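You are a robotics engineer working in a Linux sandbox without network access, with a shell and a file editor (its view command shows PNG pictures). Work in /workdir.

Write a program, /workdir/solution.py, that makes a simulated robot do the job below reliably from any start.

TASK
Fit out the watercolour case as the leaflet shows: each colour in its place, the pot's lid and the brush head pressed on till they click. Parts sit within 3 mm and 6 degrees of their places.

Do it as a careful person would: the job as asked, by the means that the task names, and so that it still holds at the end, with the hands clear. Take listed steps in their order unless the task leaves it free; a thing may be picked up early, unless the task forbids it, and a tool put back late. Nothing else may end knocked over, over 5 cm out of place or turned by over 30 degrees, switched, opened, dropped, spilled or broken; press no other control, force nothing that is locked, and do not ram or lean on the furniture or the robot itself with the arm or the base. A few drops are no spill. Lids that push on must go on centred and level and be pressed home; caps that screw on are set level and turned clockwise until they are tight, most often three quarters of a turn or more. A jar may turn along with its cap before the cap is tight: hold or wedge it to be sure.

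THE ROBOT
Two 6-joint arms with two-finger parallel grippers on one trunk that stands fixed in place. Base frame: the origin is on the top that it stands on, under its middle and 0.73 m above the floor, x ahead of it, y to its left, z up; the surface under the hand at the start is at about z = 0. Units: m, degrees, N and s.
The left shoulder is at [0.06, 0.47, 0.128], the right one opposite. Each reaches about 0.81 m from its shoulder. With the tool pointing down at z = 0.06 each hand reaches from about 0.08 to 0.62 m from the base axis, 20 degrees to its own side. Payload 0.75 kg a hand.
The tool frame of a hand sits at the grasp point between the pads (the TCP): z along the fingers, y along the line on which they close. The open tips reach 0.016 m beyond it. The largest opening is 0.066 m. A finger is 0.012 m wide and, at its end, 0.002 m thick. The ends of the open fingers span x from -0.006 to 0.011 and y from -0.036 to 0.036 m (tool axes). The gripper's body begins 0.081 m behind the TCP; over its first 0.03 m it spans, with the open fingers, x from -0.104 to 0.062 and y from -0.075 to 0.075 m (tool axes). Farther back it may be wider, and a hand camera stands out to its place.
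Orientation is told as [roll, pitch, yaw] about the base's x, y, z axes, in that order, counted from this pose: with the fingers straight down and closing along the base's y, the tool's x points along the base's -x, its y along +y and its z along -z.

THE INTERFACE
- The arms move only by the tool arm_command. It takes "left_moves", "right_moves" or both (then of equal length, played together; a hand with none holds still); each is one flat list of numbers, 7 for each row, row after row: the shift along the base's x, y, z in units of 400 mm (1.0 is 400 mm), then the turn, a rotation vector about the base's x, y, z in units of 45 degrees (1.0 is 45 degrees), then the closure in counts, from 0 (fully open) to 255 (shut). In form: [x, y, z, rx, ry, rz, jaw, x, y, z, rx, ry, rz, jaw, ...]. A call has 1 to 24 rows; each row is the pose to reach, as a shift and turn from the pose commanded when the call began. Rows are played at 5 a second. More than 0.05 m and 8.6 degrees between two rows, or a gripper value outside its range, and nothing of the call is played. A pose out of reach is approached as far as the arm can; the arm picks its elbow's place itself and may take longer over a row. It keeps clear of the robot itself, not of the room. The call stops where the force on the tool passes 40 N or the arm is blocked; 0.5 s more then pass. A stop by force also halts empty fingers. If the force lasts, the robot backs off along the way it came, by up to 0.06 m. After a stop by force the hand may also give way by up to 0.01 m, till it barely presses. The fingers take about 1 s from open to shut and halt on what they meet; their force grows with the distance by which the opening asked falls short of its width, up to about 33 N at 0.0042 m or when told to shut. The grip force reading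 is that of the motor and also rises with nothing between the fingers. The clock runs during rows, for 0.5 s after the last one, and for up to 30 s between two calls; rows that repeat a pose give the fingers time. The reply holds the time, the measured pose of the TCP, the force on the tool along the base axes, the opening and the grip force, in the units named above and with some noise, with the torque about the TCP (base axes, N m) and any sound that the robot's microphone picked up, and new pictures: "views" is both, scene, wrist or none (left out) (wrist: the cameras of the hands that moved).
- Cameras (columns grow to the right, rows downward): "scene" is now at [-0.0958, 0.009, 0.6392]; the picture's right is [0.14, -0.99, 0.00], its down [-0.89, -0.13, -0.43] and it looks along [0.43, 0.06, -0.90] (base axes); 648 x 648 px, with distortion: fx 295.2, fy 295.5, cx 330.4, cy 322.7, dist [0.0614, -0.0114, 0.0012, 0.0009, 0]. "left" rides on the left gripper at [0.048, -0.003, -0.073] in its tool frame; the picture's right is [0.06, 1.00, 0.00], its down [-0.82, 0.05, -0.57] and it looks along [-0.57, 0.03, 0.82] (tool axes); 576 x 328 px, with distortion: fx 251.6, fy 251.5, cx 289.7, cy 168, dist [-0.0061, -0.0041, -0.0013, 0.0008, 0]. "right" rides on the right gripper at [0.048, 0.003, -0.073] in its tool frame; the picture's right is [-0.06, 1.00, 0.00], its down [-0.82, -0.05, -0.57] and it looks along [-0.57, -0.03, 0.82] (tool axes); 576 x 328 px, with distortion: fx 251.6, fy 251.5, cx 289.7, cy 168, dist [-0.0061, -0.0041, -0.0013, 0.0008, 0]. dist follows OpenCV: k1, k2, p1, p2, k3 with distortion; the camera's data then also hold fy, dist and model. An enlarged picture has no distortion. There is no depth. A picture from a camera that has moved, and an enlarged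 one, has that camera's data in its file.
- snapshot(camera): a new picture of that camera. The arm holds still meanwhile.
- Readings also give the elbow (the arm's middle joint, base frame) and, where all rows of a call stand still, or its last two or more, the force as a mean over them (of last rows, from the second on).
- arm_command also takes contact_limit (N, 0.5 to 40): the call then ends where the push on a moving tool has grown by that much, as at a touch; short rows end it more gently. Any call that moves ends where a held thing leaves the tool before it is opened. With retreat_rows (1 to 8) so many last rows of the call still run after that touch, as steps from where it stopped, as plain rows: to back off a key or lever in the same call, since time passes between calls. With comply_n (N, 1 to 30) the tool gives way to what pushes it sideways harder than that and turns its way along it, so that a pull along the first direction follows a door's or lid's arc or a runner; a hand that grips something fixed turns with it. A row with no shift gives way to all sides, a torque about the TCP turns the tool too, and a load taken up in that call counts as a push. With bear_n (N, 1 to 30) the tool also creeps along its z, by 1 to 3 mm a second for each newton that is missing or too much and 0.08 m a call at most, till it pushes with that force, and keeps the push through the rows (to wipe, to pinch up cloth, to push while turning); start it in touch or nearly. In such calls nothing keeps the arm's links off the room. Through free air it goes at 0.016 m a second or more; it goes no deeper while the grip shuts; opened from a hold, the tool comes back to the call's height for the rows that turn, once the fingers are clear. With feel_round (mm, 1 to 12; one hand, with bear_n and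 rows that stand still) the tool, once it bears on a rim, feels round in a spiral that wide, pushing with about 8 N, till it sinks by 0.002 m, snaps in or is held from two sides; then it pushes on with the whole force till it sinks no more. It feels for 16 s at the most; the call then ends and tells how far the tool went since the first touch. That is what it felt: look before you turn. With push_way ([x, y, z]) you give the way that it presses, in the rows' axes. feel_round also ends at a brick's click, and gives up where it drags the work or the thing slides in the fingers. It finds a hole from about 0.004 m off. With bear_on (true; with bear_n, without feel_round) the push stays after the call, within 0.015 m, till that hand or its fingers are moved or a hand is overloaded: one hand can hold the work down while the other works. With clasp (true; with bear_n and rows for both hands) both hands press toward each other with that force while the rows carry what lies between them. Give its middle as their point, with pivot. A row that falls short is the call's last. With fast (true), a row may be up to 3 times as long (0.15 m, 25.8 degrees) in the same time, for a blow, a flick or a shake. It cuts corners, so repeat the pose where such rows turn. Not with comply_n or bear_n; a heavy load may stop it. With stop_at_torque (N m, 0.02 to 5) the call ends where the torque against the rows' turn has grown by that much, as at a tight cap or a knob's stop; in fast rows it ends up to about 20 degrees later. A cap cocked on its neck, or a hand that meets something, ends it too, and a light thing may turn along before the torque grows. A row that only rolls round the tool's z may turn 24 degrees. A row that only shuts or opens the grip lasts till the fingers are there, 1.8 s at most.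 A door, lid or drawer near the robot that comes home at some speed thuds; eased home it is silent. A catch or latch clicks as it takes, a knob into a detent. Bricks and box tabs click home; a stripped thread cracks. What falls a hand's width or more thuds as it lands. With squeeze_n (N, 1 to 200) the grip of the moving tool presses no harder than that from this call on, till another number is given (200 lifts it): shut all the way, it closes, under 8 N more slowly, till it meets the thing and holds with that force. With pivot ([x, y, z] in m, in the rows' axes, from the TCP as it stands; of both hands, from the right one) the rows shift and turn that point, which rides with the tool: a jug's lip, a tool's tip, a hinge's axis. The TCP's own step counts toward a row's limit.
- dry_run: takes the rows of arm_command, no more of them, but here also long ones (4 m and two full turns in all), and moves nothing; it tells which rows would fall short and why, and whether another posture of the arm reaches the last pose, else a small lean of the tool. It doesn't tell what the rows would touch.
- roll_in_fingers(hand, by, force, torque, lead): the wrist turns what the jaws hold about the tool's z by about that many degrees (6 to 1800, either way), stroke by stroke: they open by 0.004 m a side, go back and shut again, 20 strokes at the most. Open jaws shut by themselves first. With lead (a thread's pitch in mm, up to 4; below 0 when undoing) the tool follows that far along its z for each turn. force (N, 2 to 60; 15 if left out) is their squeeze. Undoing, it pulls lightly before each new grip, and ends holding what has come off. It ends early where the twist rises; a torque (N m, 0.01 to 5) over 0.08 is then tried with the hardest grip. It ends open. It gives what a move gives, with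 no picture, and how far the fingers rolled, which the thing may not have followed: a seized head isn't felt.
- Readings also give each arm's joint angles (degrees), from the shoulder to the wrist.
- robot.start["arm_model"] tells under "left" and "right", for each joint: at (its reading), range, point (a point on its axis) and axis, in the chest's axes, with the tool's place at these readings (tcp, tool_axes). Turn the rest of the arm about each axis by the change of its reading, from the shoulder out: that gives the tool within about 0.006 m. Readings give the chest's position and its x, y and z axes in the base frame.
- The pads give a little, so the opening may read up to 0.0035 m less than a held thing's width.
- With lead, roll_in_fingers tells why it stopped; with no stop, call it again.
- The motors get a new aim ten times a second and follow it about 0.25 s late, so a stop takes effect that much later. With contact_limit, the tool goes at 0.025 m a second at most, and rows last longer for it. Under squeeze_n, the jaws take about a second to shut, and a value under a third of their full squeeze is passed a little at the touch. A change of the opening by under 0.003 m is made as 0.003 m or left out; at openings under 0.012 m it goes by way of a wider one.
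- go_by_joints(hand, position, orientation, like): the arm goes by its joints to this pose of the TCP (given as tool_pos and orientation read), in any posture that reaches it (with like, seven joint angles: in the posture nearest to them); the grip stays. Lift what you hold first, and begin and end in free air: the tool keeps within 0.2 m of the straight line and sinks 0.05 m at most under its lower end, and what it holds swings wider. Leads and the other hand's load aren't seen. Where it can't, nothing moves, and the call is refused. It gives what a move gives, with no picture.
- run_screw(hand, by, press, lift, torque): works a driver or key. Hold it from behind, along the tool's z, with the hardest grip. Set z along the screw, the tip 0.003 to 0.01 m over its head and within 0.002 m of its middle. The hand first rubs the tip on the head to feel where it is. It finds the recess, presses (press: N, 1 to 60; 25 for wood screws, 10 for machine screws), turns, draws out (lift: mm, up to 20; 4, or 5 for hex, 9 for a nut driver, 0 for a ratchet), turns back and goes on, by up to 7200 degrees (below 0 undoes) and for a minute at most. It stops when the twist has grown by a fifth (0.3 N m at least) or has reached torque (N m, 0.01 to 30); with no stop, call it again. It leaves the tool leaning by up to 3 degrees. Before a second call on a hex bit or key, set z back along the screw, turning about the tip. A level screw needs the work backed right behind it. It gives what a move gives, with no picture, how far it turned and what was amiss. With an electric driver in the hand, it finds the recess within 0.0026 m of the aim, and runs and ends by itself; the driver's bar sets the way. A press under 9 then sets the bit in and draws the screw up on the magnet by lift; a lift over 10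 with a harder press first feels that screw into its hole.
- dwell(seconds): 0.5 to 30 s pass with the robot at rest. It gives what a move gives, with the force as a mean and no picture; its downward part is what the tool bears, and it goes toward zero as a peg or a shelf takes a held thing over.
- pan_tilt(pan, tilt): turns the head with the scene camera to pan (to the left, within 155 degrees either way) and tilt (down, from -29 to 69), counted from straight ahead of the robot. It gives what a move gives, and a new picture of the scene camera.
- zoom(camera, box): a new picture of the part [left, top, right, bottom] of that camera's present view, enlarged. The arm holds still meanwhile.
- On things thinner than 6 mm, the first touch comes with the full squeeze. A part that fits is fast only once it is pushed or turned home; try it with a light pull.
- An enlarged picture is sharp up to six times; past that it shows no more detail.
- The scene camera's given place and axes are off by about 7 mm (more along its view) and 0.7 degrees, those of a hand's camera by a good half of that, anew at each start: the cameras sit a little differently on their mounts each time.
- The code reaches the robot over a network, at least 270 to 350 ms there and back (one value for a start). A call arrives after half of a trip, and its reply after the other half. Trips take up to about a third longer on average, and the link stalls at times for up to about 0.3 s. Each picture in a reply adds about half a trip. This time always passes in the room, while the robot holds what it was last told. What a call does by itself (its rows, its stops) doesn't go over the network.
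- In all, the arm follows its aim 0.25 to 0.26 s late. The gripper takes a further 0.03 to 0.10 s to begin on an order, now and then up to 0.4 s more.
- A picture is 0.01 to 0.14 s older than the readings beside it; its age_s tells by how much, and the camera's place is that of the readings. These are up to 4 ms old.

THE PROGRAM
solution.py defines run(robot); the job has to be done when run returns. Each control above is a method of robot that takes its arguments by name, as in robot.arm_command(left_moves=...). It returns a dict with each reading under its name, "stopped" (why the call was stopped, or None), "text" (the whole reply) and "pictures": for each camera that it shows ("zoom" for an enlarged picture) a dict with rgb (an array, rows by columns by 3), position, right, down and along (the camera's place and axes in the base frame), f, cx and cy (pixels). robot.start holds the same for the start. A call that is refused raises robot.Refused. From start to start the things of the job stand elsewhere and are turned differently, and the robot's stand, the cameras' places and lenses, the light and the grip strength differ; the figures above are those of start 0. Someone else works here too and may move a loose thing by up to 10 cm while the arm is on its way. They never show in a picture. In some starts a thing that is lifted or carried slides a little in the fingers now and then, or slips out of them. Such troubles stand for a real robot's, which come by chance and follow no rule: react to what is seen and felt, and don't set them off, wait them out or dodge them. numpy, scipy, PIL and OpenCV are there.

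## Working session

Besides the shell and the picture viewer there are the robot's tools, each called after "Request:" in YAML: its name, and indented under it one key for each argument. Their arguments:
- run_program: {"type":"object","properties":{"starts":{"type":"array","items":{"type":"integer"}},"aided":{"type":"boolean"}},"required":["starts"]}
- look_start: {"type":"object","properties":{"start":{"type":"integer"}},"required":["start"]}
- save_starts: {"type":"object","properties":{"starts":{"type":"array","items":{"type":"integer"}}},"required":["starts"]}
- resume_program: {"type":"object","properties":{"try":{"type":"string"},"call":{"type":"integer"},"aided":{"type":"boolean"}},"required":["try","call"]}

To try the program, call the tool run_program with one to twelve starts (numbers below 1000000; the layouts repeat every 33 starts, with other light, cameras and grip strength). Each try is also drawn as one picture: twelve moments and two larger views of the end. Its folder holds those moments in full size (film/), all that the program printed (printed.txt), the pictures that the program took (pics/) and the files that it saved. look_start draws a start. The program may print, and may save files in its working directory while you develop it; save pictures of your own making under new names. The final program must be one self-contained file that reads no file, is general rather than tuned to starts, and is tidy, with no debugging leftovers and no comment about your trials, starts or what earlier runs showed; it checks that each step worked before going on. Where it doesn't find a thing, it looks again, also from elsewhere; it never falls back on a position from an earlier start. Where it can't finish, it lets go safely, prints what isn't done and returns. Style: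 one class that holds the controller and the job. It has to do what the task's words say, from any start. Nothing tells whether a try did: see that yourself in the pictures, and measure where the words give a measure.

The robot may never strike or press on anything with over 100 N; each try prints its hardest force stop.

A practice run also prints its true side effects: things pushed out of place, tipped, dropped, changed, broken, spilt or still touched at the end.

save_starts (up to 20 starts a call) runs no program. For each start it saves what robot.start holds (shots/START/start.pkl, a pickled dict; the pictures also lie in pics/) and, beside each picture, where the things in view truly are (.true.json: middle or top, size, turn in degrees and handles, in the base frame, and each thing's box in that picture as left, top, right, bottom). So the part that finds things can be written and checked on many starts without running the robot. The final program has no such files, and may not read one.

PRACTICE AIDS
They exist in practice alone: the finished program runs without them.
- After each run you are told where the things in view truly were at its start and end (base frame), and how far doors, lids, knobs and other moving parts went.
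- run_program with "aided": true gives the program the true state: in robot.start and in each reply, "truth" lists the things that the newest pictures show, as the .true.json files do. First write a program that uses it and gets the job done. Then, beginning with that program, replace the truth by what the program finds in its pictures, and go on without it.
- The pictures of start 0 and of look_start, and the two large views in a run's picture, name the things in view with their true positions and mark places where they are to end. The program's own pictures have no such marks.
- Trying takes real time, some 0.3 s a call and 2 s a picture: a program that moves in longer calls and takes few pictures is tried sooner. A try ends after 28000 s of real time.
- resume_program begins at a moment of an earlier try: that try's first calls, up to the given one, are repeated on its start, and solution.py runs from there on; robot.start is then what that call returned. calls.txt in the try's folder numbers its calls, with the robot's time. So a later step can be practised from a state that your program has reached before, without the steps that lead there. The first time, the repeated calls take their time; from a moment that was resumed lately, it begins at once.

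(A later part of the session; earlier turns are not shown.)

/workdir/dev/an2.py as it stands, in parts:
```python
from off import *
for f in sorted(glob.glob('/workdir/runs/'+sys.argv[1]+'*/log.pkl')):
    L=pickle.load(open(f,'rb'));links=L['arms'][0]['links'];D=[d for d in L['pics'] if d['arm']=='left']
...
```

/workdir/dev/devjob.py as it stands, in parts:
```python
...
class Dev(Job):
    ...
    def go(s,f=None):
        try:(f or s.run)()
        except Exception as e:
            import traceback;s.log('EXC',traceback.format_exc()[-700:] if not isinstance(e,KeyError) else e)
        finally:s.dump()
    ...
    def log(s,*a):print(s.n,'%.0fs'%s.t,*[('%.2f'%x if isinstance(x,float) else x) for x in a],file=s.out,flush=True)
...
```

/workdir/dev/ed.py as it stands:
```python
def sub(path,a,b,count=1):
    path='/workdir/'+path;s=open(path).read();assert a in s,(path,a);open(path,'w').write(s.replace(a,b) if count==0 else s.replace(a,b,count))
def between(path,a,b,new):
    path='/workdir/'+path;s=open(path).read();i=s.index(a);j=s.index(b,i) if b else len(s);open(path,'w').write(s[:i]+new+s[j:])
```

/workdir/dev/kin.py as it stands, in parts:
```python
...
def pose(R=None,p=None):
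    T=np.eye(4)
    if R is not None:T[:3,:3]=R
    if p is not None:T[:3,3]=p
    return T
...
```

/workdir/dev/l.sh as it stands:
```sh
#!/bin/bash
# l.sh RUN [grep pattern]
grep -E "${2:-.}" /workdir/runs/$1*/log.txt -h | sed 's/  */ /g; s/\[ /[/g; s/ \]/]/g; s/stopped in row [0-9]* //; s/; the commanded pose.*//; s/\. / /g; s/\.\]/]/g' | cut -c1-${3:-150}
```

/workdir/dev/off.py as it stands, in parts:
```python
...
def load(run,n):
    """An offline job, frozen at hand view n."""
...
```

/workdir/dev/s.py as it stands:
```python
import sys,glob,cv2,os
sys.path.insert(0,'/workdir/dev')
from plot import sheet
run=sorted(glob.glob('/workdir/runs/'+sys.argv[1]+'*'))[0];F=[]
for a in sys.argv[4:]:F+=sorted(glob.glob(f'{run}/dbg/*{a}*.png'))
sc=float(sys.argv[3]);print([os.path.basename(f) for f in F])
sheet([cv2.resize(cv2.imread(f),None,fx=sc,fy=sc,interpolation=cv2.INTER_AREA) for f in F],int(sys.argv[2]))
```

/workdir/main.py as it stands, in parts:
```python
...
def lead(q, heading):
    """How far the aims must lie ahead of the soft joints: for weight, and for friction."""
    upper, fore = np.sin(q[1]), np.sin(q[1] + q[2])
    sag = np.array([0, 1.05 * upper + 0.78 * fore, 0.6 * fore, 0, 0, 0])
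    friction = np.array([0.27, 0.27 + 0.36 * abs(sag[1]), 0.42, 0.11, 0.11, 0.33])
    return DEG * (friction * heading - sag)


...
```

```bash
cd /workdir; for s in 1 4; do echo "--- $s"; dev/l.sh 026_start$s . 130 | grep -v -E ' reg | grasp '; done
```

```text
--- 1
0 0s KEYS {"left joints allow a turn about the tool's z of": [170.0, -170.0]}
0 3s KEYS {"right joints allow a turn about the tool's z of": [170.0, -170.0]}
0 9s KEYS {'2.58 times; it has an f, cx and cy of its own': ''}
0 9s KEYS {'2.08 times; it has an f, cx and cy of its own': ''}
0 9s KEYS {'6.02 times; it has an f, cx and cy of its own': ''}
0 9s KEYS {"left joints allow a turn about the tool's z of": [160.0, -180.0]}
0 16s KEYS {'1.96 times; it has an f, cx and cy of its own': ''}
1 16s KEYS {'1.18 times; it has an f, cx and cy of its own': ''}
2 16s KEYS {"left joints allow a turn about the tool's z of": [330.0, -10.0]}
2 22s KEYS {"left joints allow a turn about the tool's z of": [330.0, -10.0]}
2 23s KEYS {'1.21 times; it has an f, cx and cy of its own': ''}
3 23s KEYS {"left joints allow a turn about the tool's z of": [160.0, -180.0]}
3 30s KEYS {"left joints allow a turn about the tool's z of": [10.0, -330.0]}
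3 34s KEYS {'1.39 times; it has an f, cx and cy of its own': ''}
4 34s KEYS {"left joints allow a turn about the tool's z of": [180.0, -160.0]}
4 41s KEYS {"left joints allow a turn about the tool's z of": [190.0, -150.0]}
4 42s KEYS {'1.56 times; it has an f, cx and cy of its own': ''}
5 42s KEYS {"left joints allow a turn about the tool's z of": [100.0, -250.0]}
5 46s KEYS {'1.61 times; it has an f, cx and cy of its own': ''}
6 46s KEYS {"left joints allow a turn about the tool's z of": [120.0, -230.0]}
6 49s KEYS {'1.52 times; it has an f, cx and cy of its own': ''}
7 49s KEYS {"left joints allow a turn about the tool's z of": [230.0, -110.0]}
7 53s KEYS {'1.19 times; it has an f, cx and cy of its own': ''}
8 53s KEYS {"left joints allow a turn about the tool's z of": [170.0, -170.0]}
8 58s KEYS {"right joints allow a turn about the tool's z of": [170.0, -170.0]}
8 63s KEYS {'1.92 times; it has an f, cx and cy of its own': ''}
9 63s KEYS {'1.49 times; it has an f, cx and cy of its own': ''}
10 63s KEYS {"right joints allow a turn about the tool's z of": [30.0, -310.0]}
10 70s KEYS {'1.12 times; it has an f, cx and cy of its own': ''}
11 70s KEYS {"right joints allow a turn about the tool's z of": [190.0, -160.0]}
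11 76s KEYS {"right joints allow a turn about the tool's z of": [310.0, -30.0]}
11 80s KEYS {'1.29 times; it has an f, cx and cy of its own': ''}
12 80s KEYS {"right joints allow a turn about the tool's z of": [230.0, -120.0]}
12 86s KEYS {'1.61 times; it has an f, cx and cy of its own': ''}
13 86s KEYS {"right joints allow a turn about the tool's z of": [60.0, -280.0]}
13 92s KEYS {"right joints allow a turn about the tool's z of": [30.0, -310.0]}
13 94s KEYS {'1.55 times; it has an f, cx and cy of its own': ''}
14 94s KEYS {"right joints allow a turn about the tool's z of": [110.0, -230.0]}
14 99s KEYS {'1.46 times; it has an f, cx and cy of its own': ''}
15 99s KEYS {"right joints allow a turn about the tool's z of": [240.0, -100.0]}
15 104s KEYS {'1.83 times; it has an f, cx and cy of its own': ''}
16 104s KEYS {"right joints allow a turn about the tool's z of": [170.0, -170.0]}
16 109s KEYS {'4.41 times; it has an f, cx and cy of its own': ''}
16 109s KEYS {'4.83 times; it has an f, cx and cy of its own': ''}
16 109s KEYS {'4.30 times; it has an f, cx and cy of its own': ''}
16 109s KEYS {'3.93 times; it has an f, cx and cy of its own': ''}
16 109s KEYS {'5.49 times; it has an f, cx and cy of its own': ''}
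16 109s KEYS {'5.92 times; it has an f, cx and cy of its own': ''}
16 109s KEYS {'5.41 times; it has an f, cx and cy of its own': ''}
16 109s KEYS {'5.06 times; it has an f, cx and cy of its own': ''}
16 109s survey [('stand', 0.53), ('pan', 0.66), ('pan', 0.62)] missing []
16 109s state 51
16 109s == plan pot right final 1.76 lean [15 15] [323 -240 35] [417 -18 48]
16 109s KEYS {"right joints allow a turn about the tool's z of": [170.0, -170.0]}
16 138s KEYS {"right joints allow a turn about the tool's z of": [40.0, -300.0]}
16 141s KEYS {'1.91 times; it has an f, cx and cy of its own': ''}
17 141s refind 0.83 [-3.96 4.28 2.24 1.1 0.79 -0.07]
17 141s state 54
17 141s == plan pot right final 1.67 lean [14 15] [319 -235 37] [417 -18 48]
17 141s KEYS {"right joints allow a turn about the tool's z of": [40.0, -300.0]}
17 143s KEYS {"right joints allow a turn about the tool's z of": [60.0, -280.0]}
17 145s KEYS {'1.88 times; it has an f, cx and cy of its own': ''}
18 145s refind 0.81 [-0.44 -0.66 0.21 -0.35 0.1 0.02]
18 145s KEYS {"right joints allow a turn about the tool's z of": [60.0, -290.0]}
18 148s KEYS {"right joints allow a turn about the tool's z of": [60.0, -290.0]}
18 150s KEYS {"right joints allow a turn about the tool's z of": [60.0, -290.0]}
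18 151s KEYS {"right joints allow a turn about the tool's z of": [60.0, -290.0]}
18 153s KEYS {"right joints allow a turn about the tool's z of": [60.0, -280.0]}
18 155s took 40.70 42.00
18 155s KEYS {"right joints allow a turn about the tool's z of": [180.0, -160.0]}
18 160s KEYS {'1.39 times; it has an f, cx and cy of its own': ''}
19 160s KEYS {'1.33 times; it has an f, cx and cy of its own': ''}
20 160s KEYS {"right joints allow a turn about the tool's z of": [180.0, -160.0]}
20 162s KEYS {"right joints allow a turn about the tool's z of": [180.0, -160.0]}
20 164s KEYS {'1.38 times; it has an f, cx and cy of its own': ''}
21 164s KEYS {'1.16 times; it has an f, cx and cy of its own': ''}
22 164s KEYS {"right joints allow a turn about the tool's z of": [180.0, -160.0]}
22 166s KEYS {"right joints allow a turn about the tool's z of": [180.0, -160.0]}
22 168s plunge False 2 h 4.9 [-0.2 0.1 -0 -0 0.3] -> [0.7 0.8 14] f [-4 -4 7]
22 168s KEYS {'1.38 times; it has an f, cx and cy of its own': ''}
23 168s KEYS {'1.14 times; it has an f, cx and cy of its own': ''}
24 168s KEYS {"right joints allow a turn about the tool's z of": [180.0, -160.0]}
24 171s KEYS {"right joints allow a turn about the tool's z of": [180.0, -160.0]}
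24 172s KEYS {"right joints allow a turn about the tool's z of": [180.0, -160.0]}
24 174s KEYS {"right joints allow a turn about the tool's z of": [180.0, -160.0]}
24 175s KEYS {"right joints allow a turn about the tool's z of": [180.0, -160.0]}
24 177s plunge False 5 h 2.8 [-0.1 0.2 0 -0.1 -0.4] -> [1.3 1.7 14.1] f [-6 -6 5]
24 177s KEYS {"right joints allow a turn about the tool's z of": [180.0, -160.0]}
24 183s rub [1.2 1.4 13.3 0.3 -0.3 -0.5] f [-2 -2 6]
24 183s KEYS {'1.38 times; it has an f, cx and cy of its own': ''}
25 183s KEYS {'1.12 times; it has an f, cx and cy of its own': ''}
26 183s KEYS {"right joints allow a turn about the tool's z of": [180.0, -160.0]}
26 185s KEYS {"right joints allow a turn about the tool's z of": [180.0, -160.0]}
26 186s KEYS {"right joints allow a turn about the tool's z of": [180.0, -160.0]}
26 188s KEYS {"right joints allow a turn about the tool's z of": [180.0, -160.0]}
26 189s KEYS {"right joints allow a turn about the tool's z of": [180.0, -160.0]}
26 191s KEYS {"right joints allow a turn about the tool's z of": [180.0, -160.0]}
26 192s KEYS {"right joints allow a turn about the tool's z of": [180.0, -160.0]}
26 194s plunge False 7 h 2.8 [0 0.6 0.2 0.1 0.3] -> [0.3 0.9 14.1] f [-2 -2 8]
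26 194s KEYS {"right joints allow a turn about the tool's z of": [180.0, -160.0]}
26 200s rub [-0.3 0.5 13.6 0.3 0.3 0.3] f [-0 -1 9]
26 200s KEYS {'1.36 times; it has an f, cx and cy of its own': ''}
27 200s KEYS {'1.13 times; it has an f, cx and cy of its own': ''}
28 200s KEYS {"right joints allow a turn about the tool's z of": [180.0, -160.0]}
28 202s KEYS {"right joints allow a turn about the tool's z of": [180.0, -160.0]}
28 203s KEYS {"right joints allow a turn about the tool's z of": [180.0, -160.0]}
28 205s KEYS {"right joints allow a turn about the tool's z of": [180.0, -160.0]}
28 206s KEYS {"right joints allow a turn about the tool's z of": [180.0, -160.0]}
28 208s KEYS {"right joints allow a turn about the tool's z of": [180.0, -160.0]}
28 210s plunge False 6 h 3.4 [-0.1 -0.4 1 -0.6 -0.3] -> [1.6 1.4 13.9] f [-6 -6 5]
28 210s KEYS {"right joints allow a turn about the tool's z of": [180.0, -160.0]}
28 215s rub [1.6 1.5 13.6 1.4 -0.9 -0.3] f [-5 -6 4]
28 215s KEYS {'1.35 times; it has an f, cx and cy of its own': ''}
29 215s KEYS {'1.13 times; it has an f, cx and cy of its own': ''}
30 215s KEYS {"right joints allow a turn about the tool's z of": [180.0, -160.0]}
30 218s KEYS {"right joints allow a turn about the tool's z of": [180.0, -160.0]}
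30 219s KEYS {"right joints allow a turn about the tool's z of": [180.0, -160.0]}
30 221s plunge False 3 h 2.5 [-0 -0 0.3 -0.1 -0.3] -> [0.3 0.8 13.9] f [-4 -5 7]
30 221s KEYS {"right joints allow a turn about the tool's z of": [180.0, -160.0]}
30 227s rub [-0.3 0.2 13 0.2 0 -0.2] f [1 3 11]
30 227s KEYS {'1.34 times; it has an f, cx and cy of its own': ''}
31 227s KEYS {'1.13 times; it has an f, cx and cy of its own': ''}
32 227s KEYS {"right joints allow a turn about the tool's z of": [180.0, -160.0]}
32 229s KEYS {"right joints allow a turn about the tool's z of": [180.0, -160.0]}
32 231s KEYS {"right joints allow a turn about the tool's z of": [180.0, -160.0]}
32 232s KEYS {"right joints allow a turn about the tool's z of": [180.0, -160.0]}
32 234s KEYS {"right joints allow a turn about the tool's z of": [180.0, -160.0]}
32 235s KEYS {"right joints allow a turn about the tool's z of": [180.0, -160.0]}
32 236s KEYS {"right joints allow a turn about the tool's z of": [180.0, -160.0]}
32 238s plunge False 7 h 2.8 [0.1 -0.4 1.6 -1.1 -0.7] -> [0.9 0.2 13.9] f [-6 -7 6]
32 238s KEYS {"right joints allow a turn about the tool's z of": [180.0, -160.0]}
32 244s rub [1.7 0.9 14 1.8 -1.4 -0.6] f [2 2 8]
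32 244s KEYS {'1.32 times; it has an f, cx and cy of its own': ''}
33 244s KEYS {'1.14 times; it has an f, cx and cy of its own': ''}
34 244s KEYS {"right joints allow a turn about the tool's z of": [180.0, -160.0]}
34 246s KEYS {"right joints allow a turn about the tool's z of": [180.0, -160.0]}
34 248s KEYS {"right joints allow a turn about the tool's z of": [180.0, -160.0]}
34 249s KEYS {"right joints allow a turn about the tool's z of": [180.0, -160.0]}
34 251s KEYS {"right joints allow a turn about the tool's z of": [180.0, -160.0]}
34 252s KEYS {"right joints allow a turn about the tool's z of": [180.0, -160.0]}
34 253s KEYS {"right joints allow a turn about the tool's z of": [180.0, -160.0]}
34 255s plunge False 7 h 2.5 [0.5 0.2 2.4 -1.1 -0.3] -> [1.2 0.8 14.2] f [-7 -8 6]
34 255s KEYS {"right joints allow a turn about the tool's z of": [180.0, -160.0]}
34 261s rub [2.2 1.7 14.2 2.8 -1.4 -0.5] f [-1 -2 8]
34 261s KEYS {'1.32 times; it has an f, cx and cy of its own': ''}
35 261s KEYS {'1.13 times; it has an f, cx and cy of its own': ''}
36 261s KEYS {"right joints allow a turn about the tool's z of": [180.0, -160.0]}
36 263s KEYS {"right joints allow a turn about the tool's z of": [180.0, -160.0]}
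36 265s KEYS {"right joints allow a turn about the tool's z of": [180.0, -160.0]}
36 266s KEYS {"right joints allow a turn about the tool's z of": [180.0, -160.0]}
36 268s KEYS {"right joints allow a turn about the tool's z of": [180.0, -160.0]}
36 269s KEYS {"right joints allow a turn about the tool's z of": [180.0, -160.0]}
36 270s KEYS {"right joints allow a turn about the tool's z of": [180.0, -160.0]}
36 272s plunge False 7 h 1.6 [-0.1 -0.3 2.7 -1.1 -0.5] -> [-0.7 -0.4 9.3] f [-0 1 3]
36 272s KEYS {"right joints allow a turn about the tool's z of": [180.0, -160.0]}
36 278s rub [-2.1 -0.7 5 2 -0.7 -0.5] f [-6 -7 -1]
36 278s KEYS {"right joints allow a turn about the tool's z of": [180.0, -160.0]}
36 280s lower 4.50 [-2.4 -1.54 5.01 -0.51] -> [-0.81 -0.6 4.71 -0.1 0.08 0.05] f [-10 -11 -1]
36 280s KEYS {"right joints allow a turn about the tool's z of": [180.0, -160.0]}
36 282s lower 0.50 [-0.81 -0.6 4.71 0.05] -> [-0.84 -0.21 2.51 0.18 0.14 -0.23] f [4 5 8]
36 282s KEYS {"right joints allow a turn about the tool's z of": [180.0, -160.0]}
36 284s lower -3.50 [-0.84 -0.21 2.51 -0.23] -> [-0.86 0.01 2.31 0.24 -0.13 -0.05] f [3 5 11]
36 284s KEYS {"right joints allow a turn about the tool's z of": [180.0, -160.0]}
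36 285s p [-1 -0.1 2.4 0.2 -0.1 -0] [0 -0 5]
36 285s KEYS {"right joints allow a turn about the tool's z of": [180.0, -160.0]}
36 286s p [-1.1 -0.6 2.4 -0 -0.2 0] [-6 -7 5]
36 286s KEYS {"right joints allow a turn about the tool's z of": [180.0, -160.0]}
36 288s p [-1.1 -0.7 2.3 -0 -0.2 -0.1] [-5 -4 9]
36 288s KEYS {"right joints allow a turn about the tool's z of": [180.0, -160.0]}
36 289s p [-1.1 -0.7 2.2 -0.3 -0 -0.1] [-5 -5 10]
36 289s KEYS {"right joints allow a turn about the tool's z of": [180.0, -160.0]}
36 290s p [-1.1 -0.8 2.2 -0.3 -0 -0.1] [3 4 17]
36 290s KEYS {"right joints allow a turn about the tool's z of": [180.0, -160.0]}
36 292s p [-0.7 -0.9 2.2 -0.2 -0.1 -0.1] [-3 -3 14]
36 292s KEYS {"right joints allow a turn about the tool's z of": [180.0, -160.0]}
36 293s p [-0.7 -1.1 2.2 -0.3 0.1 -0.1] [-3 -4 17]
36 293s KEYS {"right joints allow a turn about the tool's z of": [180.0, -160.0]}
36 295s p [-0.7 -1 2 -0.3 -0 -0.1] [4 6 23]
36 295s PRESSED False
36 295s KEYS {"right joints allow a turn about the tool's z of": [180.0, -160.0]}
36 296s KEYS {"right joints allow a turn about the tool's z of": [180.0, -160.0]}
36 298s KEYS {"right joints allow a turn about the tool's z of": [180.0, -160.0]}
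36 301s KEYS {"right joints allow a turn about the tool's z of": [180.0, -160.0]}
36 302s KEYS {'1.49 times; it has an f, cx and cy of its own': ''}
37 302s KEYS {'1.86 times; it has an f, cx and cy of its own': ''}
38 302s CHECK pot False 0.81 [-0.46 -0.65 2.76 -0.41 0.06 0.08]
38 302s state 151
38 302s == plan lid right final 3.82 lean [15 15] [503 -59 18] [417 -19 68]
38 302s KEYS {"right joints allow a turn about the tool's z of": [180.0, -160.0]}
38 305s KEYS {"right joints allow a turn about the tool's z of": [170.0, -170.0]}
38 307s KEYS {'1.85 times; it has an f, cx and cy of its own': ''}
39 307s refind 0.70 [-2.02 -1.58 -0.29 0.1 0.06 0.12]
39 307s KEYS {"right joints allow a turn about the tool's z of": [170.0, -170.0]}
39 310s KEYS {"right joints allow a turn about the tool's z of": [170.0, -170.0]}
39 311s KEYS {"right joints allow a turn about the tool's z of": [170.0, -170.0]}
39 312s KEYS {"right joints allow a turn about the tool's z of": [170.0, -170.0]}
39 314s KEYS {"right joints allow a turn about the tool's z of": [170.0, -170.0]}
39 316s KEYS {"right joints allow a turn about the tool's z of": [170.0, -170.0]}
39 317s KEYS {"right joints allow a turn about the tool's z of": [170.0, -170.0]}
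39 319s KEYS {"right joints allow a turn about the tool's z of": [170.0, -170.0]}
39 321s took 40.10 41.00
39 321s KEYS {"right joints allow a turn about the tool's z of": [160.0, -180.0]}
39 324s KEYS {'1.57 times; it has an f, cx and cy of its own': ''}
40 324s KEYS {'1.36 times; it has an f, cx and cy of its own': ''}
41 324s KEYS {"right joints allow a turn about the tool's z of": [160.0, -180.0]}
41 326s KEYS {'1.57 times; it has an f, cx and cy of its own': ''}
< truncated lines 208-397 >
...bout the tool's z of": [170.0, -170.0]}
16 123s KEYS {'4.64 times; it has an f, cx and cy of its own': ''}
16 123s KEYS {'5.09 times; it has an f, cx and cy of its own': ''}
16 123s KEYS {'4.54 times; it has an f, cx and cy of its own': ''}
16 123s KEYS {'4.13 times; it has an f, cx and cy of its own': ''}
16 123s KEYS {'5.84 times; it has an f, cx and cy of its own': ''}
16 123s KEYS {'6.03 times; it has an f, cx and cy of its own': ''}
16 123s KEYS {'5.74 times; it has an f, cx and cy of its own': ''}
16 123s KEYS {'5.29 times; it has an f, cx and cy of its own': ''}
16 123s survey [('stand', 0.48), ('handle', 0.62), ('lid', 0.65)] missing ['pan']
16 123s state 52
16 123s == plan pot right final 1.09 lean [8 8] [341 -289 35] [417 -61 48]
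16 123s KEYS {"right joints allow a turn about the tool's z of": [170.0, -170.0]}
16 158s KEYS {"right joints allow a turn about the tool's z of": [50.0, -290.0]}
16 161s KEYS {'1.78 times; it has an f, cx and cy of its own': ''}
17 161s refind 0.86 [-1.4 2.85 2.14 1.05 0.53 -0.01]
17 161s KEYS {"right joints allow a turn about the tool's z of": [50.0, -290.0]}
17 163s KEYS {"right joints allow a turn about the tool's z of": [50.0, -290.0]}
17 165s KEYS {"right joints allow a turn about the tool's z of": [50.0, -290.0]}
17 167s KEYS {"right joints allow a turn about the tool's z of": [50.0, -290.0]}
17 169s KEYS {"right joints allow a turn about the tool's z of": [50.0, -290.0]}
17 170s KEYS {"right joints allow a turn about the tool's z of": [50.0, -290.0]}
17 172s took 40.90 42.00
17 172s KEYS {"right joints allow a turn about the tool's z of": [170.0, -180.0]}
17 177s KEYS {'1.33 times; it has an f, cx and cy of its own': ''}
18 177s KEYS {'1.19 times; it has an f, cx and cy of its own': ''}
19 177s KEYS {"right joints allow a turn about the tool's z of": [170.0, -180.0]}
19 180s KEYS {'1.33 times; it has an f, cx and cy of its own': ''}
20 180s KEYS {'1.02 times; it has an f, cx and cy of its own': ''}
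21 180s KEYS {"right joints allow a turn about the tool's z of": [170.0, -170.0]}
21 183s KEYS {"right joints allow a turn about the tool's z of": [170.0, -180.0]}
21 184s KEYS {"right joints allow a turn about the tool's z of": [170.0, -180.0]}
21 186s KEYS {"right joints allow a turn about the tool's z of": [170.0, -170.0]}
21 187s KEYS {"right joints allow a turn about the tool's z of": [170.0, -170.0]}
21 189s plunge True 5 h 4.8 [-0.1 0.1 -0.2 0.6 0.6] -> [-0.3 -0.7 6.9] f [-3 -4 0]
21 189s KEYS {"right joints allow a turn about the tool's z of": [170.0, -180.0]}
21 191s lower 4.50 [0 -0.54 6.9 0.71] -> [0.72 -0.35 2.97 0.02 0.24 0.15] f [8 8 -0]
21 191s KEYS {"right joints allow a turn about the tool's z of": [170.0, -180.0]}
21 192s lower 0.50 [0.72 -0.35 2.97 0.15] -> [0.68 -0.33 2.44 0.09 0.02 0.14] f [5 6 1]
21 192s KEYS {"right joints allow a turn about the tool's z of": [170.0, -180.0]}
21 194s lower -3.50 [0.68 -0.33 2.44 0.14] -> [0.71 0.42 2.1 0.24 -0.12 0.15] f [-6 -7 8]
21 194s KEYS {"right joints allow a turn about the tool's z of": [170.0, -180.0]}
21 196s p [0.2 -0.1 2.2 0.1 0 0.1] [-3 -3 4]
21 196s KEYS {"right joints allow a turn about the tool's z of": [170.0, -180.0]}
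21 197s p [0.2 -0.2 2.2 0 0.1 0.1] [-1 -1 7]
21 197s KEYS {"right joints allow a turn about the tool's z of": [170.0, -180.0]}
21 199s p [0.1 -0.3 1.9 0 0.1 0.1] [-1 -1 8]
21 199s KEYS {"right joints allow a turn about the tool's z of": [170.0, -180.0]}
21 200s p [-0.1 -0.3 1.7 -0.2 0.3 0.2] [-3 -4 10]
21 200s KEYS {"right joints allow a turn about the tool's z of": [170.0, -180.0]}
21 202s p [-0.1 -0.2 1.7 -0.2 0.3 0.2] [1 2 15]
21 202s KEYS {"right joints allow a turn about the tool's z of": [170.0, -180.0]}
21 203s p [0 -0.2 1.5 -0.3 0.3 0.2] [-3 -4 14]
21 203s KEYS {"right joints allow a turn about the tool's z of": [170.0, -180.0]}
21 204s p [0.1 -0.2 1.5 -0.3 0.3 -0.1] [0 -0 19]
21 204s KEYS {"right joints allow a turn about the tool's z of": [170.0, -180.0]}
21 206s p [0.2 -0.2 1.2 -0.4 0.2 -0.1] [-1 0 20]
21 206s PRESSED False
21 206s KEYS {"right joints allow a turn about the tool's z of": [170.0, -180.0]}
21 207s KEYS {"right joints allow a turn about the tool's z of": [170.0, -180.0]}
21 209s KEYS {"right joints allow a turn about the tool's z of": [170.0, -180.0]}
21 211s KEYS {"right joints allow a turn about the tool's z of": [170.0, -180.0]}
21 213s KEYS {'1.46 times; it has an f, cx and cy of its own': ''}
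22 213s KEYS {'1.91 times; it has an f, cx and cy of its own': ''}
23 213s CHECK pot False 0.86 [-0.31 -0.29 2.53 -0.26 0.3 -0.12]
23 213s state 89
23 213s == plan lid right final 2.86 lean [4 15] [190 -305 12] [417 -61 68]
23 213s KEYS {"right joints allow a turn about the tool's z of": [170.0, -180.0]}
23 216s KEYS {"right joints allow a turn about the tool's z of": [120.0, -230.0]}
23 219s KEYS {'1.59 times; it has an f, cx and cy of its own': ''}
24 219s refind 0.73 [0.77 1.97 1.04 5.73 4.97 1.91]
24 219s state 92
24 219s == plan lid right final 3.07 lean [4 15] [191 -303 13] [417 -61 68]
24 219s KEYS {"right joints allow a turn about the tool's z of": [120.0, -230.0]}
24 221s KEYS {"right joints allow a turn about the tool's z of": [130.0, -210.0]}
24 223s KEYS {'1.59 times; it has an f, cx and cy of its own': ''}
25 223s refind 0.82 [0.09 -0.17 0.37 8.49 -1.73 1.83]
25 223s state 95
25 223s == plan lid right final 3.66 lean [9 22] [191 -304 14] [417 -61 68]
25 223s KEYS {"right joints allow a turn about the tool's z of": [130.0, -210.0]}
25 225s KEYS {"right joints allow a turn about the tool's z of": [170.0, -170.0]}
25 228s KEYS {'1.59 times; it has an f, cx and cy of its own': ''}
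26 228s refind 0.62 [-0.11 0.05 -0.45 3.64 1.04 1.22]
26 228s KEYS {"right joints allow a turn about the tool's z of": [170.0, -170.0]}
26 231s KEYS {"right joints allow a turn about the tool's z of": [170.0, -170.0]}
26 233s KEYS {"right joints allow a turn about the tool's z of": [170.0, -170.0]}
26 234s KEYS {"right joints allow a turn about the tool's z of": [170.0, -170.0]}
26 236s KEYS {"right joints allow a turn about the tool's z of": [170.0, -170.0]}
26 238s took 40.60 41.00
26 238s KEYS {"right joints allow a turn about the tool's z of": [290.0, -60.0]}
26 243s KEYS {'1.26 times; it has an f, cx and cy of its own': ''}
27 243s KEYS {'1.25 times; it has an f, cx and cy of its own': ''}
28 243s KEYS {"right joints allow a turn about the tool's z of": [290.0, -60.0]}
28 246s KEYS {"right joints allow a turn about the tool's z of": [290.0, -60.0]}
28 247s KEYS {"right joints allow a turn about the tool's z of": [290.0, -60.0]}
28 249s KEYS {'1.28 times; it has an f, cx and cy of its own': ''}
29 249s KEYS {'1.16 times; it has an f, cx and cy of its own': ''}
30 249s KEYS {"right joints allow a turn about the tool's z of": [290.0, -60.0]}
30 252s KEYS {"right joints allow a turn about the tool's z of": [290.0, -60.0]}
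30 253s KEYS {"right joints allow a turn about the tool's z of": [290.0, -60.0]}
30 254s KEYS {"right joints allow a turn about the tool's z of": [290.0, -60.0]}
30 256s KEYS {"right joints allow a turn about the tool's z of": [290.0, -60.0]}
30 258s plunge True 5 h 4.4 [0.2 0.5 0.2 0.3 0.1] -> [-0.3 -0.1 5.8] f [-1 -3 2]
30 258s KEYS {"right joints allow a turn about the tool's z of": [290.0, -60.0]}
30 260s lower 2.00 [-0.25 -0.12 5.82 0.05] -> [1.24 0.25 4.18 -0.06 -0.29 0.11] f [2 2 7]
30 260s KEYS {"right joints allow a turn about the tool's z of": [290.0, -60.0]}
30 262s lower -2.00 [1.24 0.25 4.18 0.11] -> [1.94 0.8 3.46 0.22 -0.7 -0.06] f [2 2 7]
30 262s KEYS {"right joints allow a turn about the tool's z of": [290.0, -60.0]}
30 264s p [0.7 -1.1 2.8 -0.2 -0.2 0.2] [1 3 8]
30 264s KEYS {"right joints allow a turn about the tool's z of": [290.0, -60.0]}
30 265s p [0.3 -1.6 2.7 -0.3 -0.1 0.1] [1 1 9]
30 265s KEYS {"right joints allow a turn about the tool's z of": [290.0, -60.0]}
30 267s p [0.2 -1.3 2.3 -0.2 0 0] [2 2 12]
30 267s KEYS {"right joints allow a turn about the tool's z of": [290.0, -60.0]}
30 268s p [-0.2 -1.3 2.1 -0.2 0.2 -0] [0 -2 11]
30 268s KEYS {"right joints allow a turn about the tool's z of": [290.0, -60.0]}
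30 269s p [-0.3 -1.4 2 -0.2 0.3 -0.1] [4 4 14]
30 269s KEYS {"right joints allow a turn about the tool's z of": [290.0, -60.0], 'heard': 'snap'}
30 269s SOUND ['heard: snap']
30 271s p [-0.7 -0.9 -0.4 0 0.5 -0.4] [5 6 14]
30 271s KEYS {"right joints allow a turn about the tool's z of": [290.0, -60.0]}
30 272s p [-0.5 -0.5 -0.8 0.1 0.5 -0.3] [4 5 16]
30 272s KEYS {"right joints allow a turn about the tool's z of": [290.0, -60.0]}
30 274s p [-0.5 -0.4 -1.1 0.1 0.5 -0.4] [6 5 18]
30 274s KEYS {"right joints allow a turn about the tool's z of": [290.0, -60.0]}
30 275s p [-0.6 -0.3 -1.4 0.2 0.7 -0.5] [4 4 19]
30 275s KEYS {"right joints allow a turn about the tool's z of": [290.0, -60.0]}
30 277s p [-0.8 0 -1.7 0.3 0.7 -0.5] [8 8 22]
30 277s KEYS {"right joints allow a turn about the tool's z of": [290.0, -60.0]}
30 278s p [-0.9 0.1 -2 0.3 0.8 -0.5] [8 8 23]
30 278s PRESSED False
30 278s KEYS {"right joints allow a turn about the tool's z of": [290.0, -60.0]}
30 280s KEYS {"right joints allow a turn about the tool's z of": [290.0, -60.0]}
30 281s KEYS {"right joints allow a turn about the tool's z of": [290.0, -60.0]}
30 283s KEYS {"right joints allow a turn about the tool's z of": [290.0, -60.0]}
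30 285s KEYS {'1.47 times; it has an f, cx and cy of its own': ''}
31 285s KEYS {'2.03 times; it has an f, cx and cy of its own': ''}
32 285s CHECK lid False 0.79 [-0.27 -0.9 3 0.38 -0.56 -0]
32 285s state 135
32 285s == plan brush handle right final 0.52 lean [0 0] [343 -339 52] [322 -62 60]
32 285s KEYS {"right joints allow a turn about the tool's z of": [290.0, -60.0]}
32 288s KEYS {"right joints allow a turn about the tool's z of": [170.0, -170.0]}
32 293s KEYS {'1.93 times; it has an f, cx and cy of its own': ''}
33 293s refind 0.65 [-3.3 4.07 0.08 -0.16 0.06 -0.01]
33 293s KEYS {"right joints allow a turn about the tool's z of": [170.0, -170.0]}
33 296s KEYS {"right joints allow a turn about the tool's z of": [170.0, -170.0]}
33 297s KEYS {"right joints allow a turn about the tool's z of": [170.0, -170.0]}
33 300s KEYS {"right joints allow a turn about the tool's z of": [170.0, -170.0]}
33 301s KEYS {"right joints allow a turn about the tool's z of": [170.0, -170.0]}
33 303s KEYS {"right joints allow a turn about the tool's z of": [170.0, -170.0]}
33 304s KEYS {"right joints allow a turn about the tool's z of": [170.0, -170.0]}
33 306s took 10.50 12.00
33 306s KEYS {"right joints allow a turn about the tool's z of": [70.0, -270.0]}
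33 310s KEYS {'1.62 times; it has an f, cx and cy of its own': ''}
34 310s KEYS {'1.36 times; it has an f, cx and cy of its own': ''}
35 310s KEYS {"right joints allow a turn about the tool's z of": [70.0, -270.0]}
35 313s KEYS {"right joints allow a turn about the tool's z of": [70.0, -270.0]}
35 315s KEYS {'1.63 times; it has an f, cx and cy of its own': ''}
36 315s KEYS {'1.23 times; it has an f, cx and cy of its own': ''}
37 315s KEYS {"right joints allow a turn about the tool's z of": [70.0, -270.0]}
37 317s KEYS {"right joints allow a turn about the tool's z of": [70.0, -270.0]}
37 319s KEYS {"right joints allow a turn about the tool's z of": [70.0, -270.0]}
37 320s KEYS {"right joints allow a turn about the tool's z of": [70.0, -270.0]}
37 323s plunge False 4 h 4.0 [-0.1 -0.1 -0.4 -0.1 -0.1] -> [-0.3 -0.6 16.9] f [-2 -5 5]
37 323s KEYS {'1.63 times; it has an f, cx and cy of its own': ''}
38 323s KEYS {'1.19 times; it has an f, cx and cy of its own': ''}
39 323s KEYS {"right joints allow a turn about the tool's z of": [70.0, -270.0]}
39 326s KEYS {"right joints allow a turn about the tool's z of": [70.0, -270.0]}
39 327s KEYS {"right joints allow a turn about the tool's z of": [70.0, -270.0]}
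39 329s KEYS {"right joints allow a turn about the tool's z of": [70.0, -270.0]}
39 331s plunge True 4 h 4.3 [-0 0.4 0.2 -0.5 -0] -> [-0.2 0.2 13.9] f [-1 -1 2]
39 331s KEYS {"right joints allow a turn about the tool's z of": [70.0, -270.0]}
39 333s lower 10.00 [-0.5 0.17 13.92 0.03] -> [-0.31 0.05 10.64 0.01 -0.07 0.15] f [1 2 3]
39 333s KEYS {"right joints allow a turn about the tool's z of": [70.0, -270.0]}
39 335s lower 6.00 [-0.31 0.05 10.64 0.15] -> [-0.35 -0.24 7.74 0.23 -0.01 -0.24] f [2 3 3]
39 335s KEYS {"right joints allow a turn about the tool's z of": [70.0, -270.0]}
39 337s lower 2.00 [-0.35 -0.24 7.74 -0.24] -> [-0.34 -0.02 2.65 0.16 -0.07 -0.02] f [0 0 3]
39 337s KEYS {"right joints allow a turn about the tool's z of": [70.0, -270.0]}
39 338s lower -2.00 [-0.34 -0.02 2.65 -0.02] -> [-0.13 0.1 0.35 0.24 -0.13 0.09] f [1 3 7]
39 338s KEYS {"right joints allow a turn about the tool's z of": [70.0, -270.0]}
39 340s KEYS {"right joints allow a turn about the tool's z of": [70.0, -270.0]}
39 341s KEYS {"right joints allow a turn about the tool's z of": [70.0, -270.0]}
39 344s KEYS {"right joints allow a turn about the tool's z of": [70.0, -270.0]}
39 345s KEYS {'1.58 times; it has an f, cx and cy of its own': ''}
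40 345s KEYS {'2.39 times; it has an f, cx and cy of its own': ''}
41 345s CHECK brush handle True 0.66 [0.09 -0.11 0.62 -0.05 0.22 0.09]
41 345s state 172
41 345s == plan brush head right final 1.88 lean [8 8] [259 -337 41] [322 -62 119]
41 345s KEYS {"right joints allow a turn about the tool's z of": [70.0, -270.0]}
41 348s KEYS {"right joints allow a turn about the tool's z of": [170.0, -170.0]}
41 352s KEYS {'1.97 times; it has an f, cx and cy of its own': ''}
42 352s refind 0.06 [0 0 0 0 0 0]
42 352s TROUBLE the head is not where it was
42 352s KEYS {"right joints allow a turn about the tool's z of": [170.0, -170.0]}
42 354s KEYS {"right joints allow a turn about the tool's z of": [170.0, -170.0]}
42 357s KEYS {"right joints allow a turn about the tool's z of": [170.0, -170.0]}
42 360s KEYS {'4.64 times; it has an f, cx and cy of its own': ''}
42 360s KEYS {'5.09 times; it has an f, cx and cy of its own': ''}
42 360s KEYS {'4.54 times; it has an f, cx and cy of its own': ''}
42 360s KEYS {'4.13 times; it has an f, cx and cy of its own': ''}
42 360s KEYS {'5.84 times; it has an f, cx and cy of its own': ''}
42 360s KEYS {'6.03 times; it has an f, cx and cy of its own': ''}
42 360s KEYS {'5.74 times; it has an f, cx and cy of its own': ''}
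42 360s KEYS {'5.29 times; it has an f, cx and cy of its own': ''}
42 360s survey [('lid', 0.62), ('handle', 0.65)] missing ['pan']
42 360s state 186
42 360s == plan brush head right final 1.88 lean [8 8] [259 -337 41] [322 -62 119]
42 360s KEYS {"right joints allow a turn about the tool's z of": [170.0, -170.0]}
42 384s KEYS {"right joints allow a turn about the tool's z of": [170.0, -170.0]}
42 388s KEYS {'1.98 times; it has an f, cx and cy of its own': ''}
43 388s refind 0.06 [0 0 0 0 0 0]
43 388s TROUBLE the head is not where it was
43 388s EXC 'too many troubles'
43 388s END real 250 cpu 57 ['brush head']
```

```bash
cd /workdir; python3 - <<'E'
import sys;sys.path.insert(0,'/workdir/dev')
from ed import *
between('dev/devjob.py',"        new={k:v","    def go(","        if r.get('heard'):s.log('HEARD',r['heard'])\n")
E
cat > dev/l.sh <<'E'
#!/bin/bash
# l.sh RUN [grep pattern] [width]
grep -E "${2:-.}" /workdir/runs/$1*/log.txt -h | grep -v -E "KEYS|${4:-zzzz}" | sed 's/  */ /g; s/\[ /[/g; s/ \]/]/g; s/stopped in row [0-9]* //; s/; the commanded pose.*//; s/\. / /g; s/\.\]/]/g' | cut -c1-${3:-130} | head -${5:-90}
E
for s in 1 3 6; do echo "--- $s"; dev/l.sh 026_start$s 'plunge|rub|CHECK|SOUND|TROUB|took|EXC' 100 | awk '{$2="";print}' | tail -n +$([ $s = 1 ] && echo 17 || echo 1); done; cd dev; python3 s.py 026_start4 3 0.8 042_refind 041_check 036_reg 037_grasp 033_refind 032_check
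```

```text
--- 1
38  CHECK pot False 0.81 [-0.46 -0.65 2.76 -0.41 0.06 0.08]
39  took 40.10 41.00
43  plunge False 7 h 5.2 [0.7 0.3 -1.6 1.3 -0.2] -> [0.8 0.6 11.1] f [-4 -6 5]
45  plunge False 5 h 3.1 [0.3 0.1 -1.1 1.2 0.1] -> [1 1.1 11.1] f [-3 -4 5]
45  rub [0.6 1.3 10.9 -1 1.3 -0] f [-3 -5 4]
47  plunge True 7 h 2.8 [-0 0.3 -2.2 2.2 -0.1] -> [-0.3 -0.7 6.5] f [-2 -3 0]
47  SOUND ['heard: snap']
49  CHECK lid False 0.50 [-0.75 -0.66 3.8 0.28 -0.07 -0.11]
50  took 10.60 12.00
54  plunge False 7 h 4.1 [-0.4 -1.3 -0.7 -0 -0.1] -> [0.6 -1.1 16.8] f [-4 -6 2]
56  plunge False 8 h 4.4 [-0.6 -0.6 -0.6 0.1 -0.3] -> [0.3 -0.1 16.2] f [-4 -8 2]
56  rub [-1.7 -1.1 11.7 -1.2 0.5 -0.4] f [-2 -3 0]
58  CHECK brush handle True 0.74 [0.53 -0.03 0.55 0.54 -0.08 0.09]
59  TROUBLE the head is not where it was
60  TROUBLE the head is not where it was
60  EXC 'too many troubles'
--- 3
17  took 40.70 42.00
21  plunge False 7 h 2.5 [0.9 1.2 0.2 0.6 0.9] -> [1.6 2 13.7] f [-6 -7 6]
23  plunge False 7 h 3.3 [-0.5 -0.2 -0.6 1.4 0.9] -> [1.3 1.7 14.3] f [-7 -9 8]
23  rub [1.4 2 13.6 -0.1 1 0.8] f [-6 -4 6]
25  plunge False 6 h 3.3 [0.1 -0.1 -0.3 0 0.1] -> [2 1.9 14.3] f [-7 -8 7]
25  rub [1.9 2.6 13.8 0.3 -0.1 0] f [2 3 10]
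27  plunge False 7 h 3.6 [0.3 0.3 0.1 0.1 0] -> [1.1 1.5 14.1] f [-7 -9 7]
27  rub [1.5 1.1 13.5 0.1 -0.1 0] f [-6 -8 8]
29  plunge True 2 h 2.6 [0.4 -0 0.1 -0.4 -0] -> [-0.1 -0.2 3.8] f [-5 -6 -0]
31  CHECK pot False 0.83 [-0.08 0.01 2.75 -0.33 0.38 -0.11]
32  took 39.90 41.00
36  plunge False 4 h 4.9 [-0.2 -0.2 -0.7 0.2 -0.7] -> [0.3 0.6 10.6] f [-6 -7 6]
38  plunge False 3 h 3.4 [-0.2 0 -1 0.6 -1.3] -> [0.7 0.9 10.5] f [-2 -4 7]
38  rub [2.3 1.4 10.4 -0.9 0.4 -1.3] f [-5 -5 6]
40  plunge False 8 h 4.9 [-0.3 -1 -0.5 0.8 -0.5] -> [0.8 0.3 10.5] f [1 2 8]
40  rub [1.5 0.2 10.2 -0.2 0.4 -0.5] f [-0 -0 6]
42  plunge False 4 h 3.2 [0.2 -0.2 -0.4 2.1 -0.6] -> [1 0.4 10.7] f [-7 -8 4]
42  rub [2.9 0.5 10.9 -0 1.6 -0.7] f [0 0 5]
44  plunge False 2 h 2.9 [-0.3 0.1 0.1 -0.2 0.2] -> [1.1 1 11.3] f [-4 -6 6]
44  rub [1.7 1 11 0.4 -0.4 0.1] f [-4 -6 6]
46  plunge False 3 h 2.1 [0.4 -0.3 0.2 -0.3 0.4] -> [1.1 0.6 10.7] f [-6 -8 5]
46  rub [2.4 1.2 11 0.4 -0.6 0.3] f [-4 -6 4]
48  plunge False 7 h 3.1 [-0.2 0.3 0 0.2 0.1] -> [0.8 0.5 10.6] f [-5 -6 7]
48  rub [1.9 1.5 10.6 0.1 -0.1 0.2] f [-5 -7 5]
50  plunge False 2 h 2.5 [0.1 0.2 0.2 -0.2 0.1] -> [1.1 0.2 11.2] f [-6 -6 7]
50  rub [2.5 1.6 11.3 0.3 -0.5 0.2] f [-3 -4 6]
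52  plunge False 7 h 2.3 [0.2 0.5 -0.1 0.3 -0.5] -> [1.3 0.4 10.5] f [-7 -8 6]
52  rub [2.5 0.8 10.7 -0.1 0.1 -0.4] f [-4 -6 5]
54  plunge False 7 h 2.5 [0.9 -0.1 -0.1 0.2 -0.4] -> [1.5 0.7 10.6] f [-2 -3 6]
54  rub [1.7 0.8 10.6 -0.1 0 -0.2] f [-4 -5 6]
56  plunge False 2 h 2.3 [-0.2 0.2 -0.2 -0 0.2] -> [0.4 0.4 10.8] f [-6 -8 5]
56  rub [1.5 0.9 11.1 -0 -0.2 0.1] f [-1 -2 6]
58  plunge False 4 h 2.2 [0.4 0.3 0.3 -0.3 0.2] -> [0.9 0.3 10.9] f [-6 -8 7]
58  rub [2.5 1 11 0.3 -0.5 0.2] f [0 1 7]
58  SOUND ['heard: snap']
60  CHECK lid False 0.75 [-0.39 -0.16 3.24 -0.3 0.77 0.07]
62  took 10.60 12.00
66  plunge False 2 h 5.4 [0.2 0 -0.9 0.2 0.1] -> [0.6 0.3 18.3] f [-3 -5 6]
68  plunge False 8 h 4.8 [0.2 -0.1 -2 0.7 0.1] -> [0.7 0.9 18.1] f [0 1 8]
68  rub [1.5 2.2 17.7 -1.6 0.8 0] f [-3 -6 4]
70  plunge False 8 h 4.2 [0.4 0.4 0.1 0.1 -0.2] -> [0.2 2.2 17.9] f [-3 -6 6]
70  rub [0.4 2.1 17.7 0.3 0.3 -0.3] f [-4 -7 5]
72  plunge False 6 h 5.1 [0.2 0.2 0 0.1 -0.2] -> [0.7 1.5 17.8] f [-2 -2 7]
72  rub [1.2 2.9 17.6 0.4 0 -0.2] f [-1 -3 6]
74  plunge False 7 h 2.8 [-0 -0.4 -0 -0.1 -0.1] -> [0.8 2 18] f [-4 -5 6]
74  rub [2.1 3.6 17.9 0.6 -0.4 -0.2] f [-3 -5 5]
76  plunge False 8 h 3.0 [0.6 -0.2 -0.2 -0.2 -0] -> [-0.1 0 18] f [-3 -5 6]
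76  rub [0.3 1.1 17.6 -0.1 -0.1 0.2] f [-2 -3 6]
78  plunge False 3 h 2.4 [-0.4 -0 -0.5 -0.2 -0.1] -> [0.1 0.3 18] f [-5 -6 5]
78  rub [-0.1 1.2 17.7 -0.4 0 -0.2] f [-2 -3 7]
80  plunge False 4 h 4.4 [0.2 -0.2 -1 -0.5 0.1] -> [0.2 0.9 17.5] f [-4 -6 5]
80  rub [0.1 1.3 17.1 -0.9 -0.3 0.2] f [-2 -3 5]
82  plunge False 6 h 5.1 [0.2 0.3 -1.5 -0.4 0.1] -> [0.4 1.8 17.7] f [-4 -5 5]
82  rub [0.5 1.6 17.5 -1.3 -0.3 -0] f [-3 -6 5]
84  plunge False 8 h 3.5 [-0.6 0.1 -1.4 -0 0.2] -> [0.3 1.1 17.6] f [-2 -6 6]
84  rub [1 1.2 17.3 -1.3 -0.2 0.1] f [-3 -5 5]
86  plunge False 8 h 2.5 [-1.1 0.3 -1.7 0.9 0.2] -> [-1.3 0.2 17.1] f [-2 -4 5]
86  rub [-1.6 -0.5 10.5 -2.4 1.1 0.3] f [-2 -2 0]
88  CHECK brush handle True 0.75 [0.05 0.32 0.83 -0.09 -0.34 0.1]
89  TROUBLE the head is not where it was
90  TROUBLE the head is not where it was
90  EXC 'too many troubles'
--- 6
17  took 40.60 42.00
21  plunge False 7 h 3.0 [-0.1 0 -0.4 0.2 -0.4] -> [0.9 1.6 14.2] f [-3 -5 5]
23  plunge False 3 h 2.5 [0.2 -0.1 -0.4 0.2 -0.5] -> [1.7 1.6 14.1] f [-5 -6 4]
23  rub [0.9 1.4 13.5 -0.1 -0 -0.4] f [-4 -4 5]
25  plunge True 7 h 2.5 [0.1 1 0.5 0.3 0.4] -> [-0.6 0.5 9.1] f [-0 -1 2]
27  CHECK pot False 0.83 [-0.43 -0.96 2.66 -0.4 0.41 0.07]
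28  took 40.00 41.00
32  plunge False 6 h 4.9 [-0 -0.2 -0.4 0.9 1.3] -> [0.7 0.7 7.4] f [-2 -1 2]
34  plunge False 5 h 4.0 [0.4 0.1 -0.4 1.2 1.8] -> [1.5 1 10.9] f [-7 -9 4]
34  rub [0.6 0 4.1 -0.7 1.3 1.8] f [0 2 2]
34  SOUND ['heard: snap']
36  CHECK lid False 0.71 [-0.24 -0.12 2.91 0.11 -0.02 0.03]
37  took 10.60 12.00
41  plunge False 7 h 5.1 [0.5 -0.6 -0.5 0.2 0.2] -> [0.1 0.5 16.9] f [-3 -5 2]
43  plunge True 5 h 3.8 [-0.1 0.2 0.3 0.5 0.6] -> [0.2 0.8 14] f [-2 -3 1]
45  CHECK brush handle True 0.75 [0.48 0.29 0.85 0.84 -0.17 0.05]
46  TROUBLE the head is not where it was
47  TROUBLE the head is not where it was
47  EXC 'too many troubles'
['042_refind.png', '041_check.png', '033_refind.png', '032_check.png']
```

View /tmp/a.png

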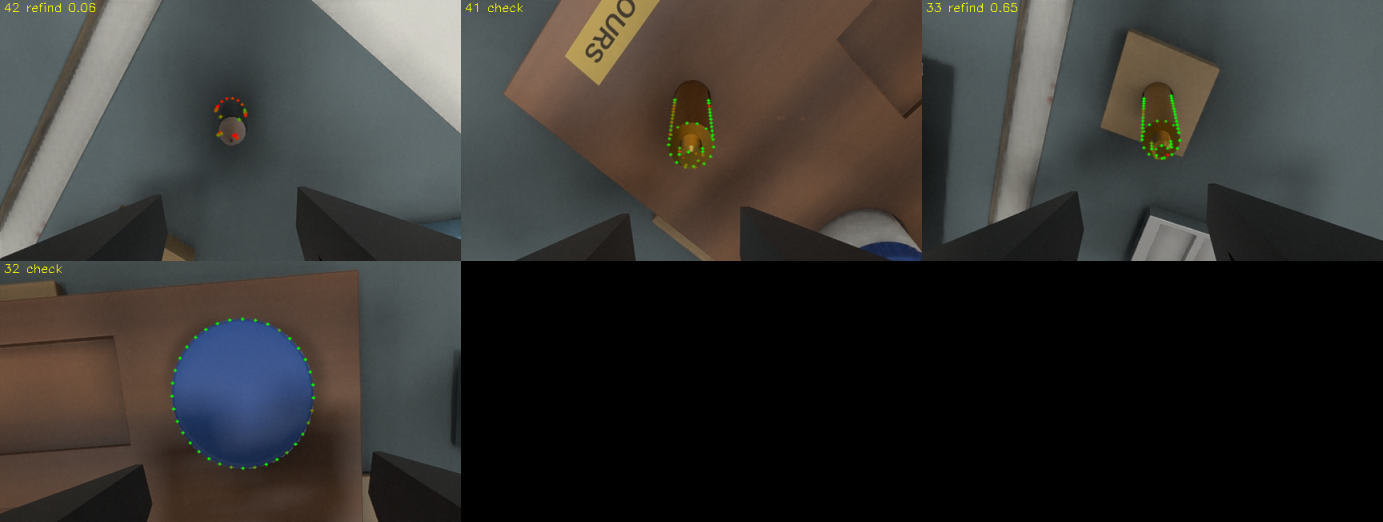

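```bash
cd /workdir/dev; cat > an5.py <<'E'
from off import *
np.set_printoptions(formatter={'float':lambda x:'%5.2f'%x})
R=[]
for f in sorted(glob.glob('/workdir/runs/'+sys.argv[1]+'*/log.pkl')):
    L=pickle.load(open(f,'rb'));T={l.split()[1]:l for l in open(f.replace('.pkl','.txt')) if 'plunge' in l}
    for i,d in enumerate(L['pics']):
        k='%.0fs'%d['t']
        if k in T:
            ok='True' in T[k];p=L['pics'][i-1]
            R.append(np.r_[ok,(d['q']-d['q0'])/DEG,(d['aim']-d['a0'])/DEG,(d['aim']-d['q']-lead(d['q'],0)-d['bias'])/DEG,d['rows']])
R=np.array(R)
for ok in(0,1):
    r=R[R[:,0]==ok];print(ok,len(r))
    for n,s in(('dq',slice(1,7)),('daim',slice(7,13)),('left',slice(13,19))):print(n,r[:,s].mean(0),r[:,s].std(0))
print(R[:,-1].mean())
E
python3 an5.py 026; python3 an5.py 024
```

```text
0 45
dq [-0.00  0.32 -0.15 -0.00 -0.06 -0.00] [ 0.03  0.19  0.27  0.13  0.28  0.06]
daim [-0.01  1.65 -0.02 -0.04  0.00 -0.03] [ 0.08  0.29  0.13  0.11  0.16  0.23]
left [ 0.00  1.30  0.15  0.00  0.06  0.00] [ 0.03  0.12  0.27  0.13  0.28  0.06]
1 7
dq [-0.01  0.75  0.09  0.01 -0.12  0.00] [ 0.03  0.24  0.08  0.08  0.11  0.09]
daim [ 0.04  1.47  0.13 -0.05 -0.10  0.14] [ 0.11  0.39  0.27  0.10  0.19  0.25]
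left [ 0.01  0.88 -0.09 -0.01  0.12 -0.00] [ 0.03  0.19  0.08  0.08  0.11  0.09]
6.461538461538462
0 147
dq [ 0.00  0.44 -0.07 -0.04 -0.09  0.02] [ 0.04  0.15  0.17  0.19  0.20  0.10]
daim [ 0.00  1.60 -0.00 -0.01  0.00  0.01] [ 0.05  0.34  0.15  0.12  0.17  0.21]
left [-0.00  1.20  0.07  0.04  0.09 -0.02] [ 0.04  0.13  0.17  0.19  0.20  0.10]
1 42
dq [ 0.01  0.88 -0.00 -0.01 -0.07  0.02] [ 0.06  0.18  0.13  0.12  0.20  0.09]
daim [-0.01  1.62 -0.01  0.01  0.02 -0.00] [ 0.05  0.39  0.14  0.11  0.17  0.20]
left [-0.01  0.82  0.00  0.01  0.07 -0.02] [ 0.06  0.11  0.13  0.12  0.20  0.09]
6.5396825396825395
```

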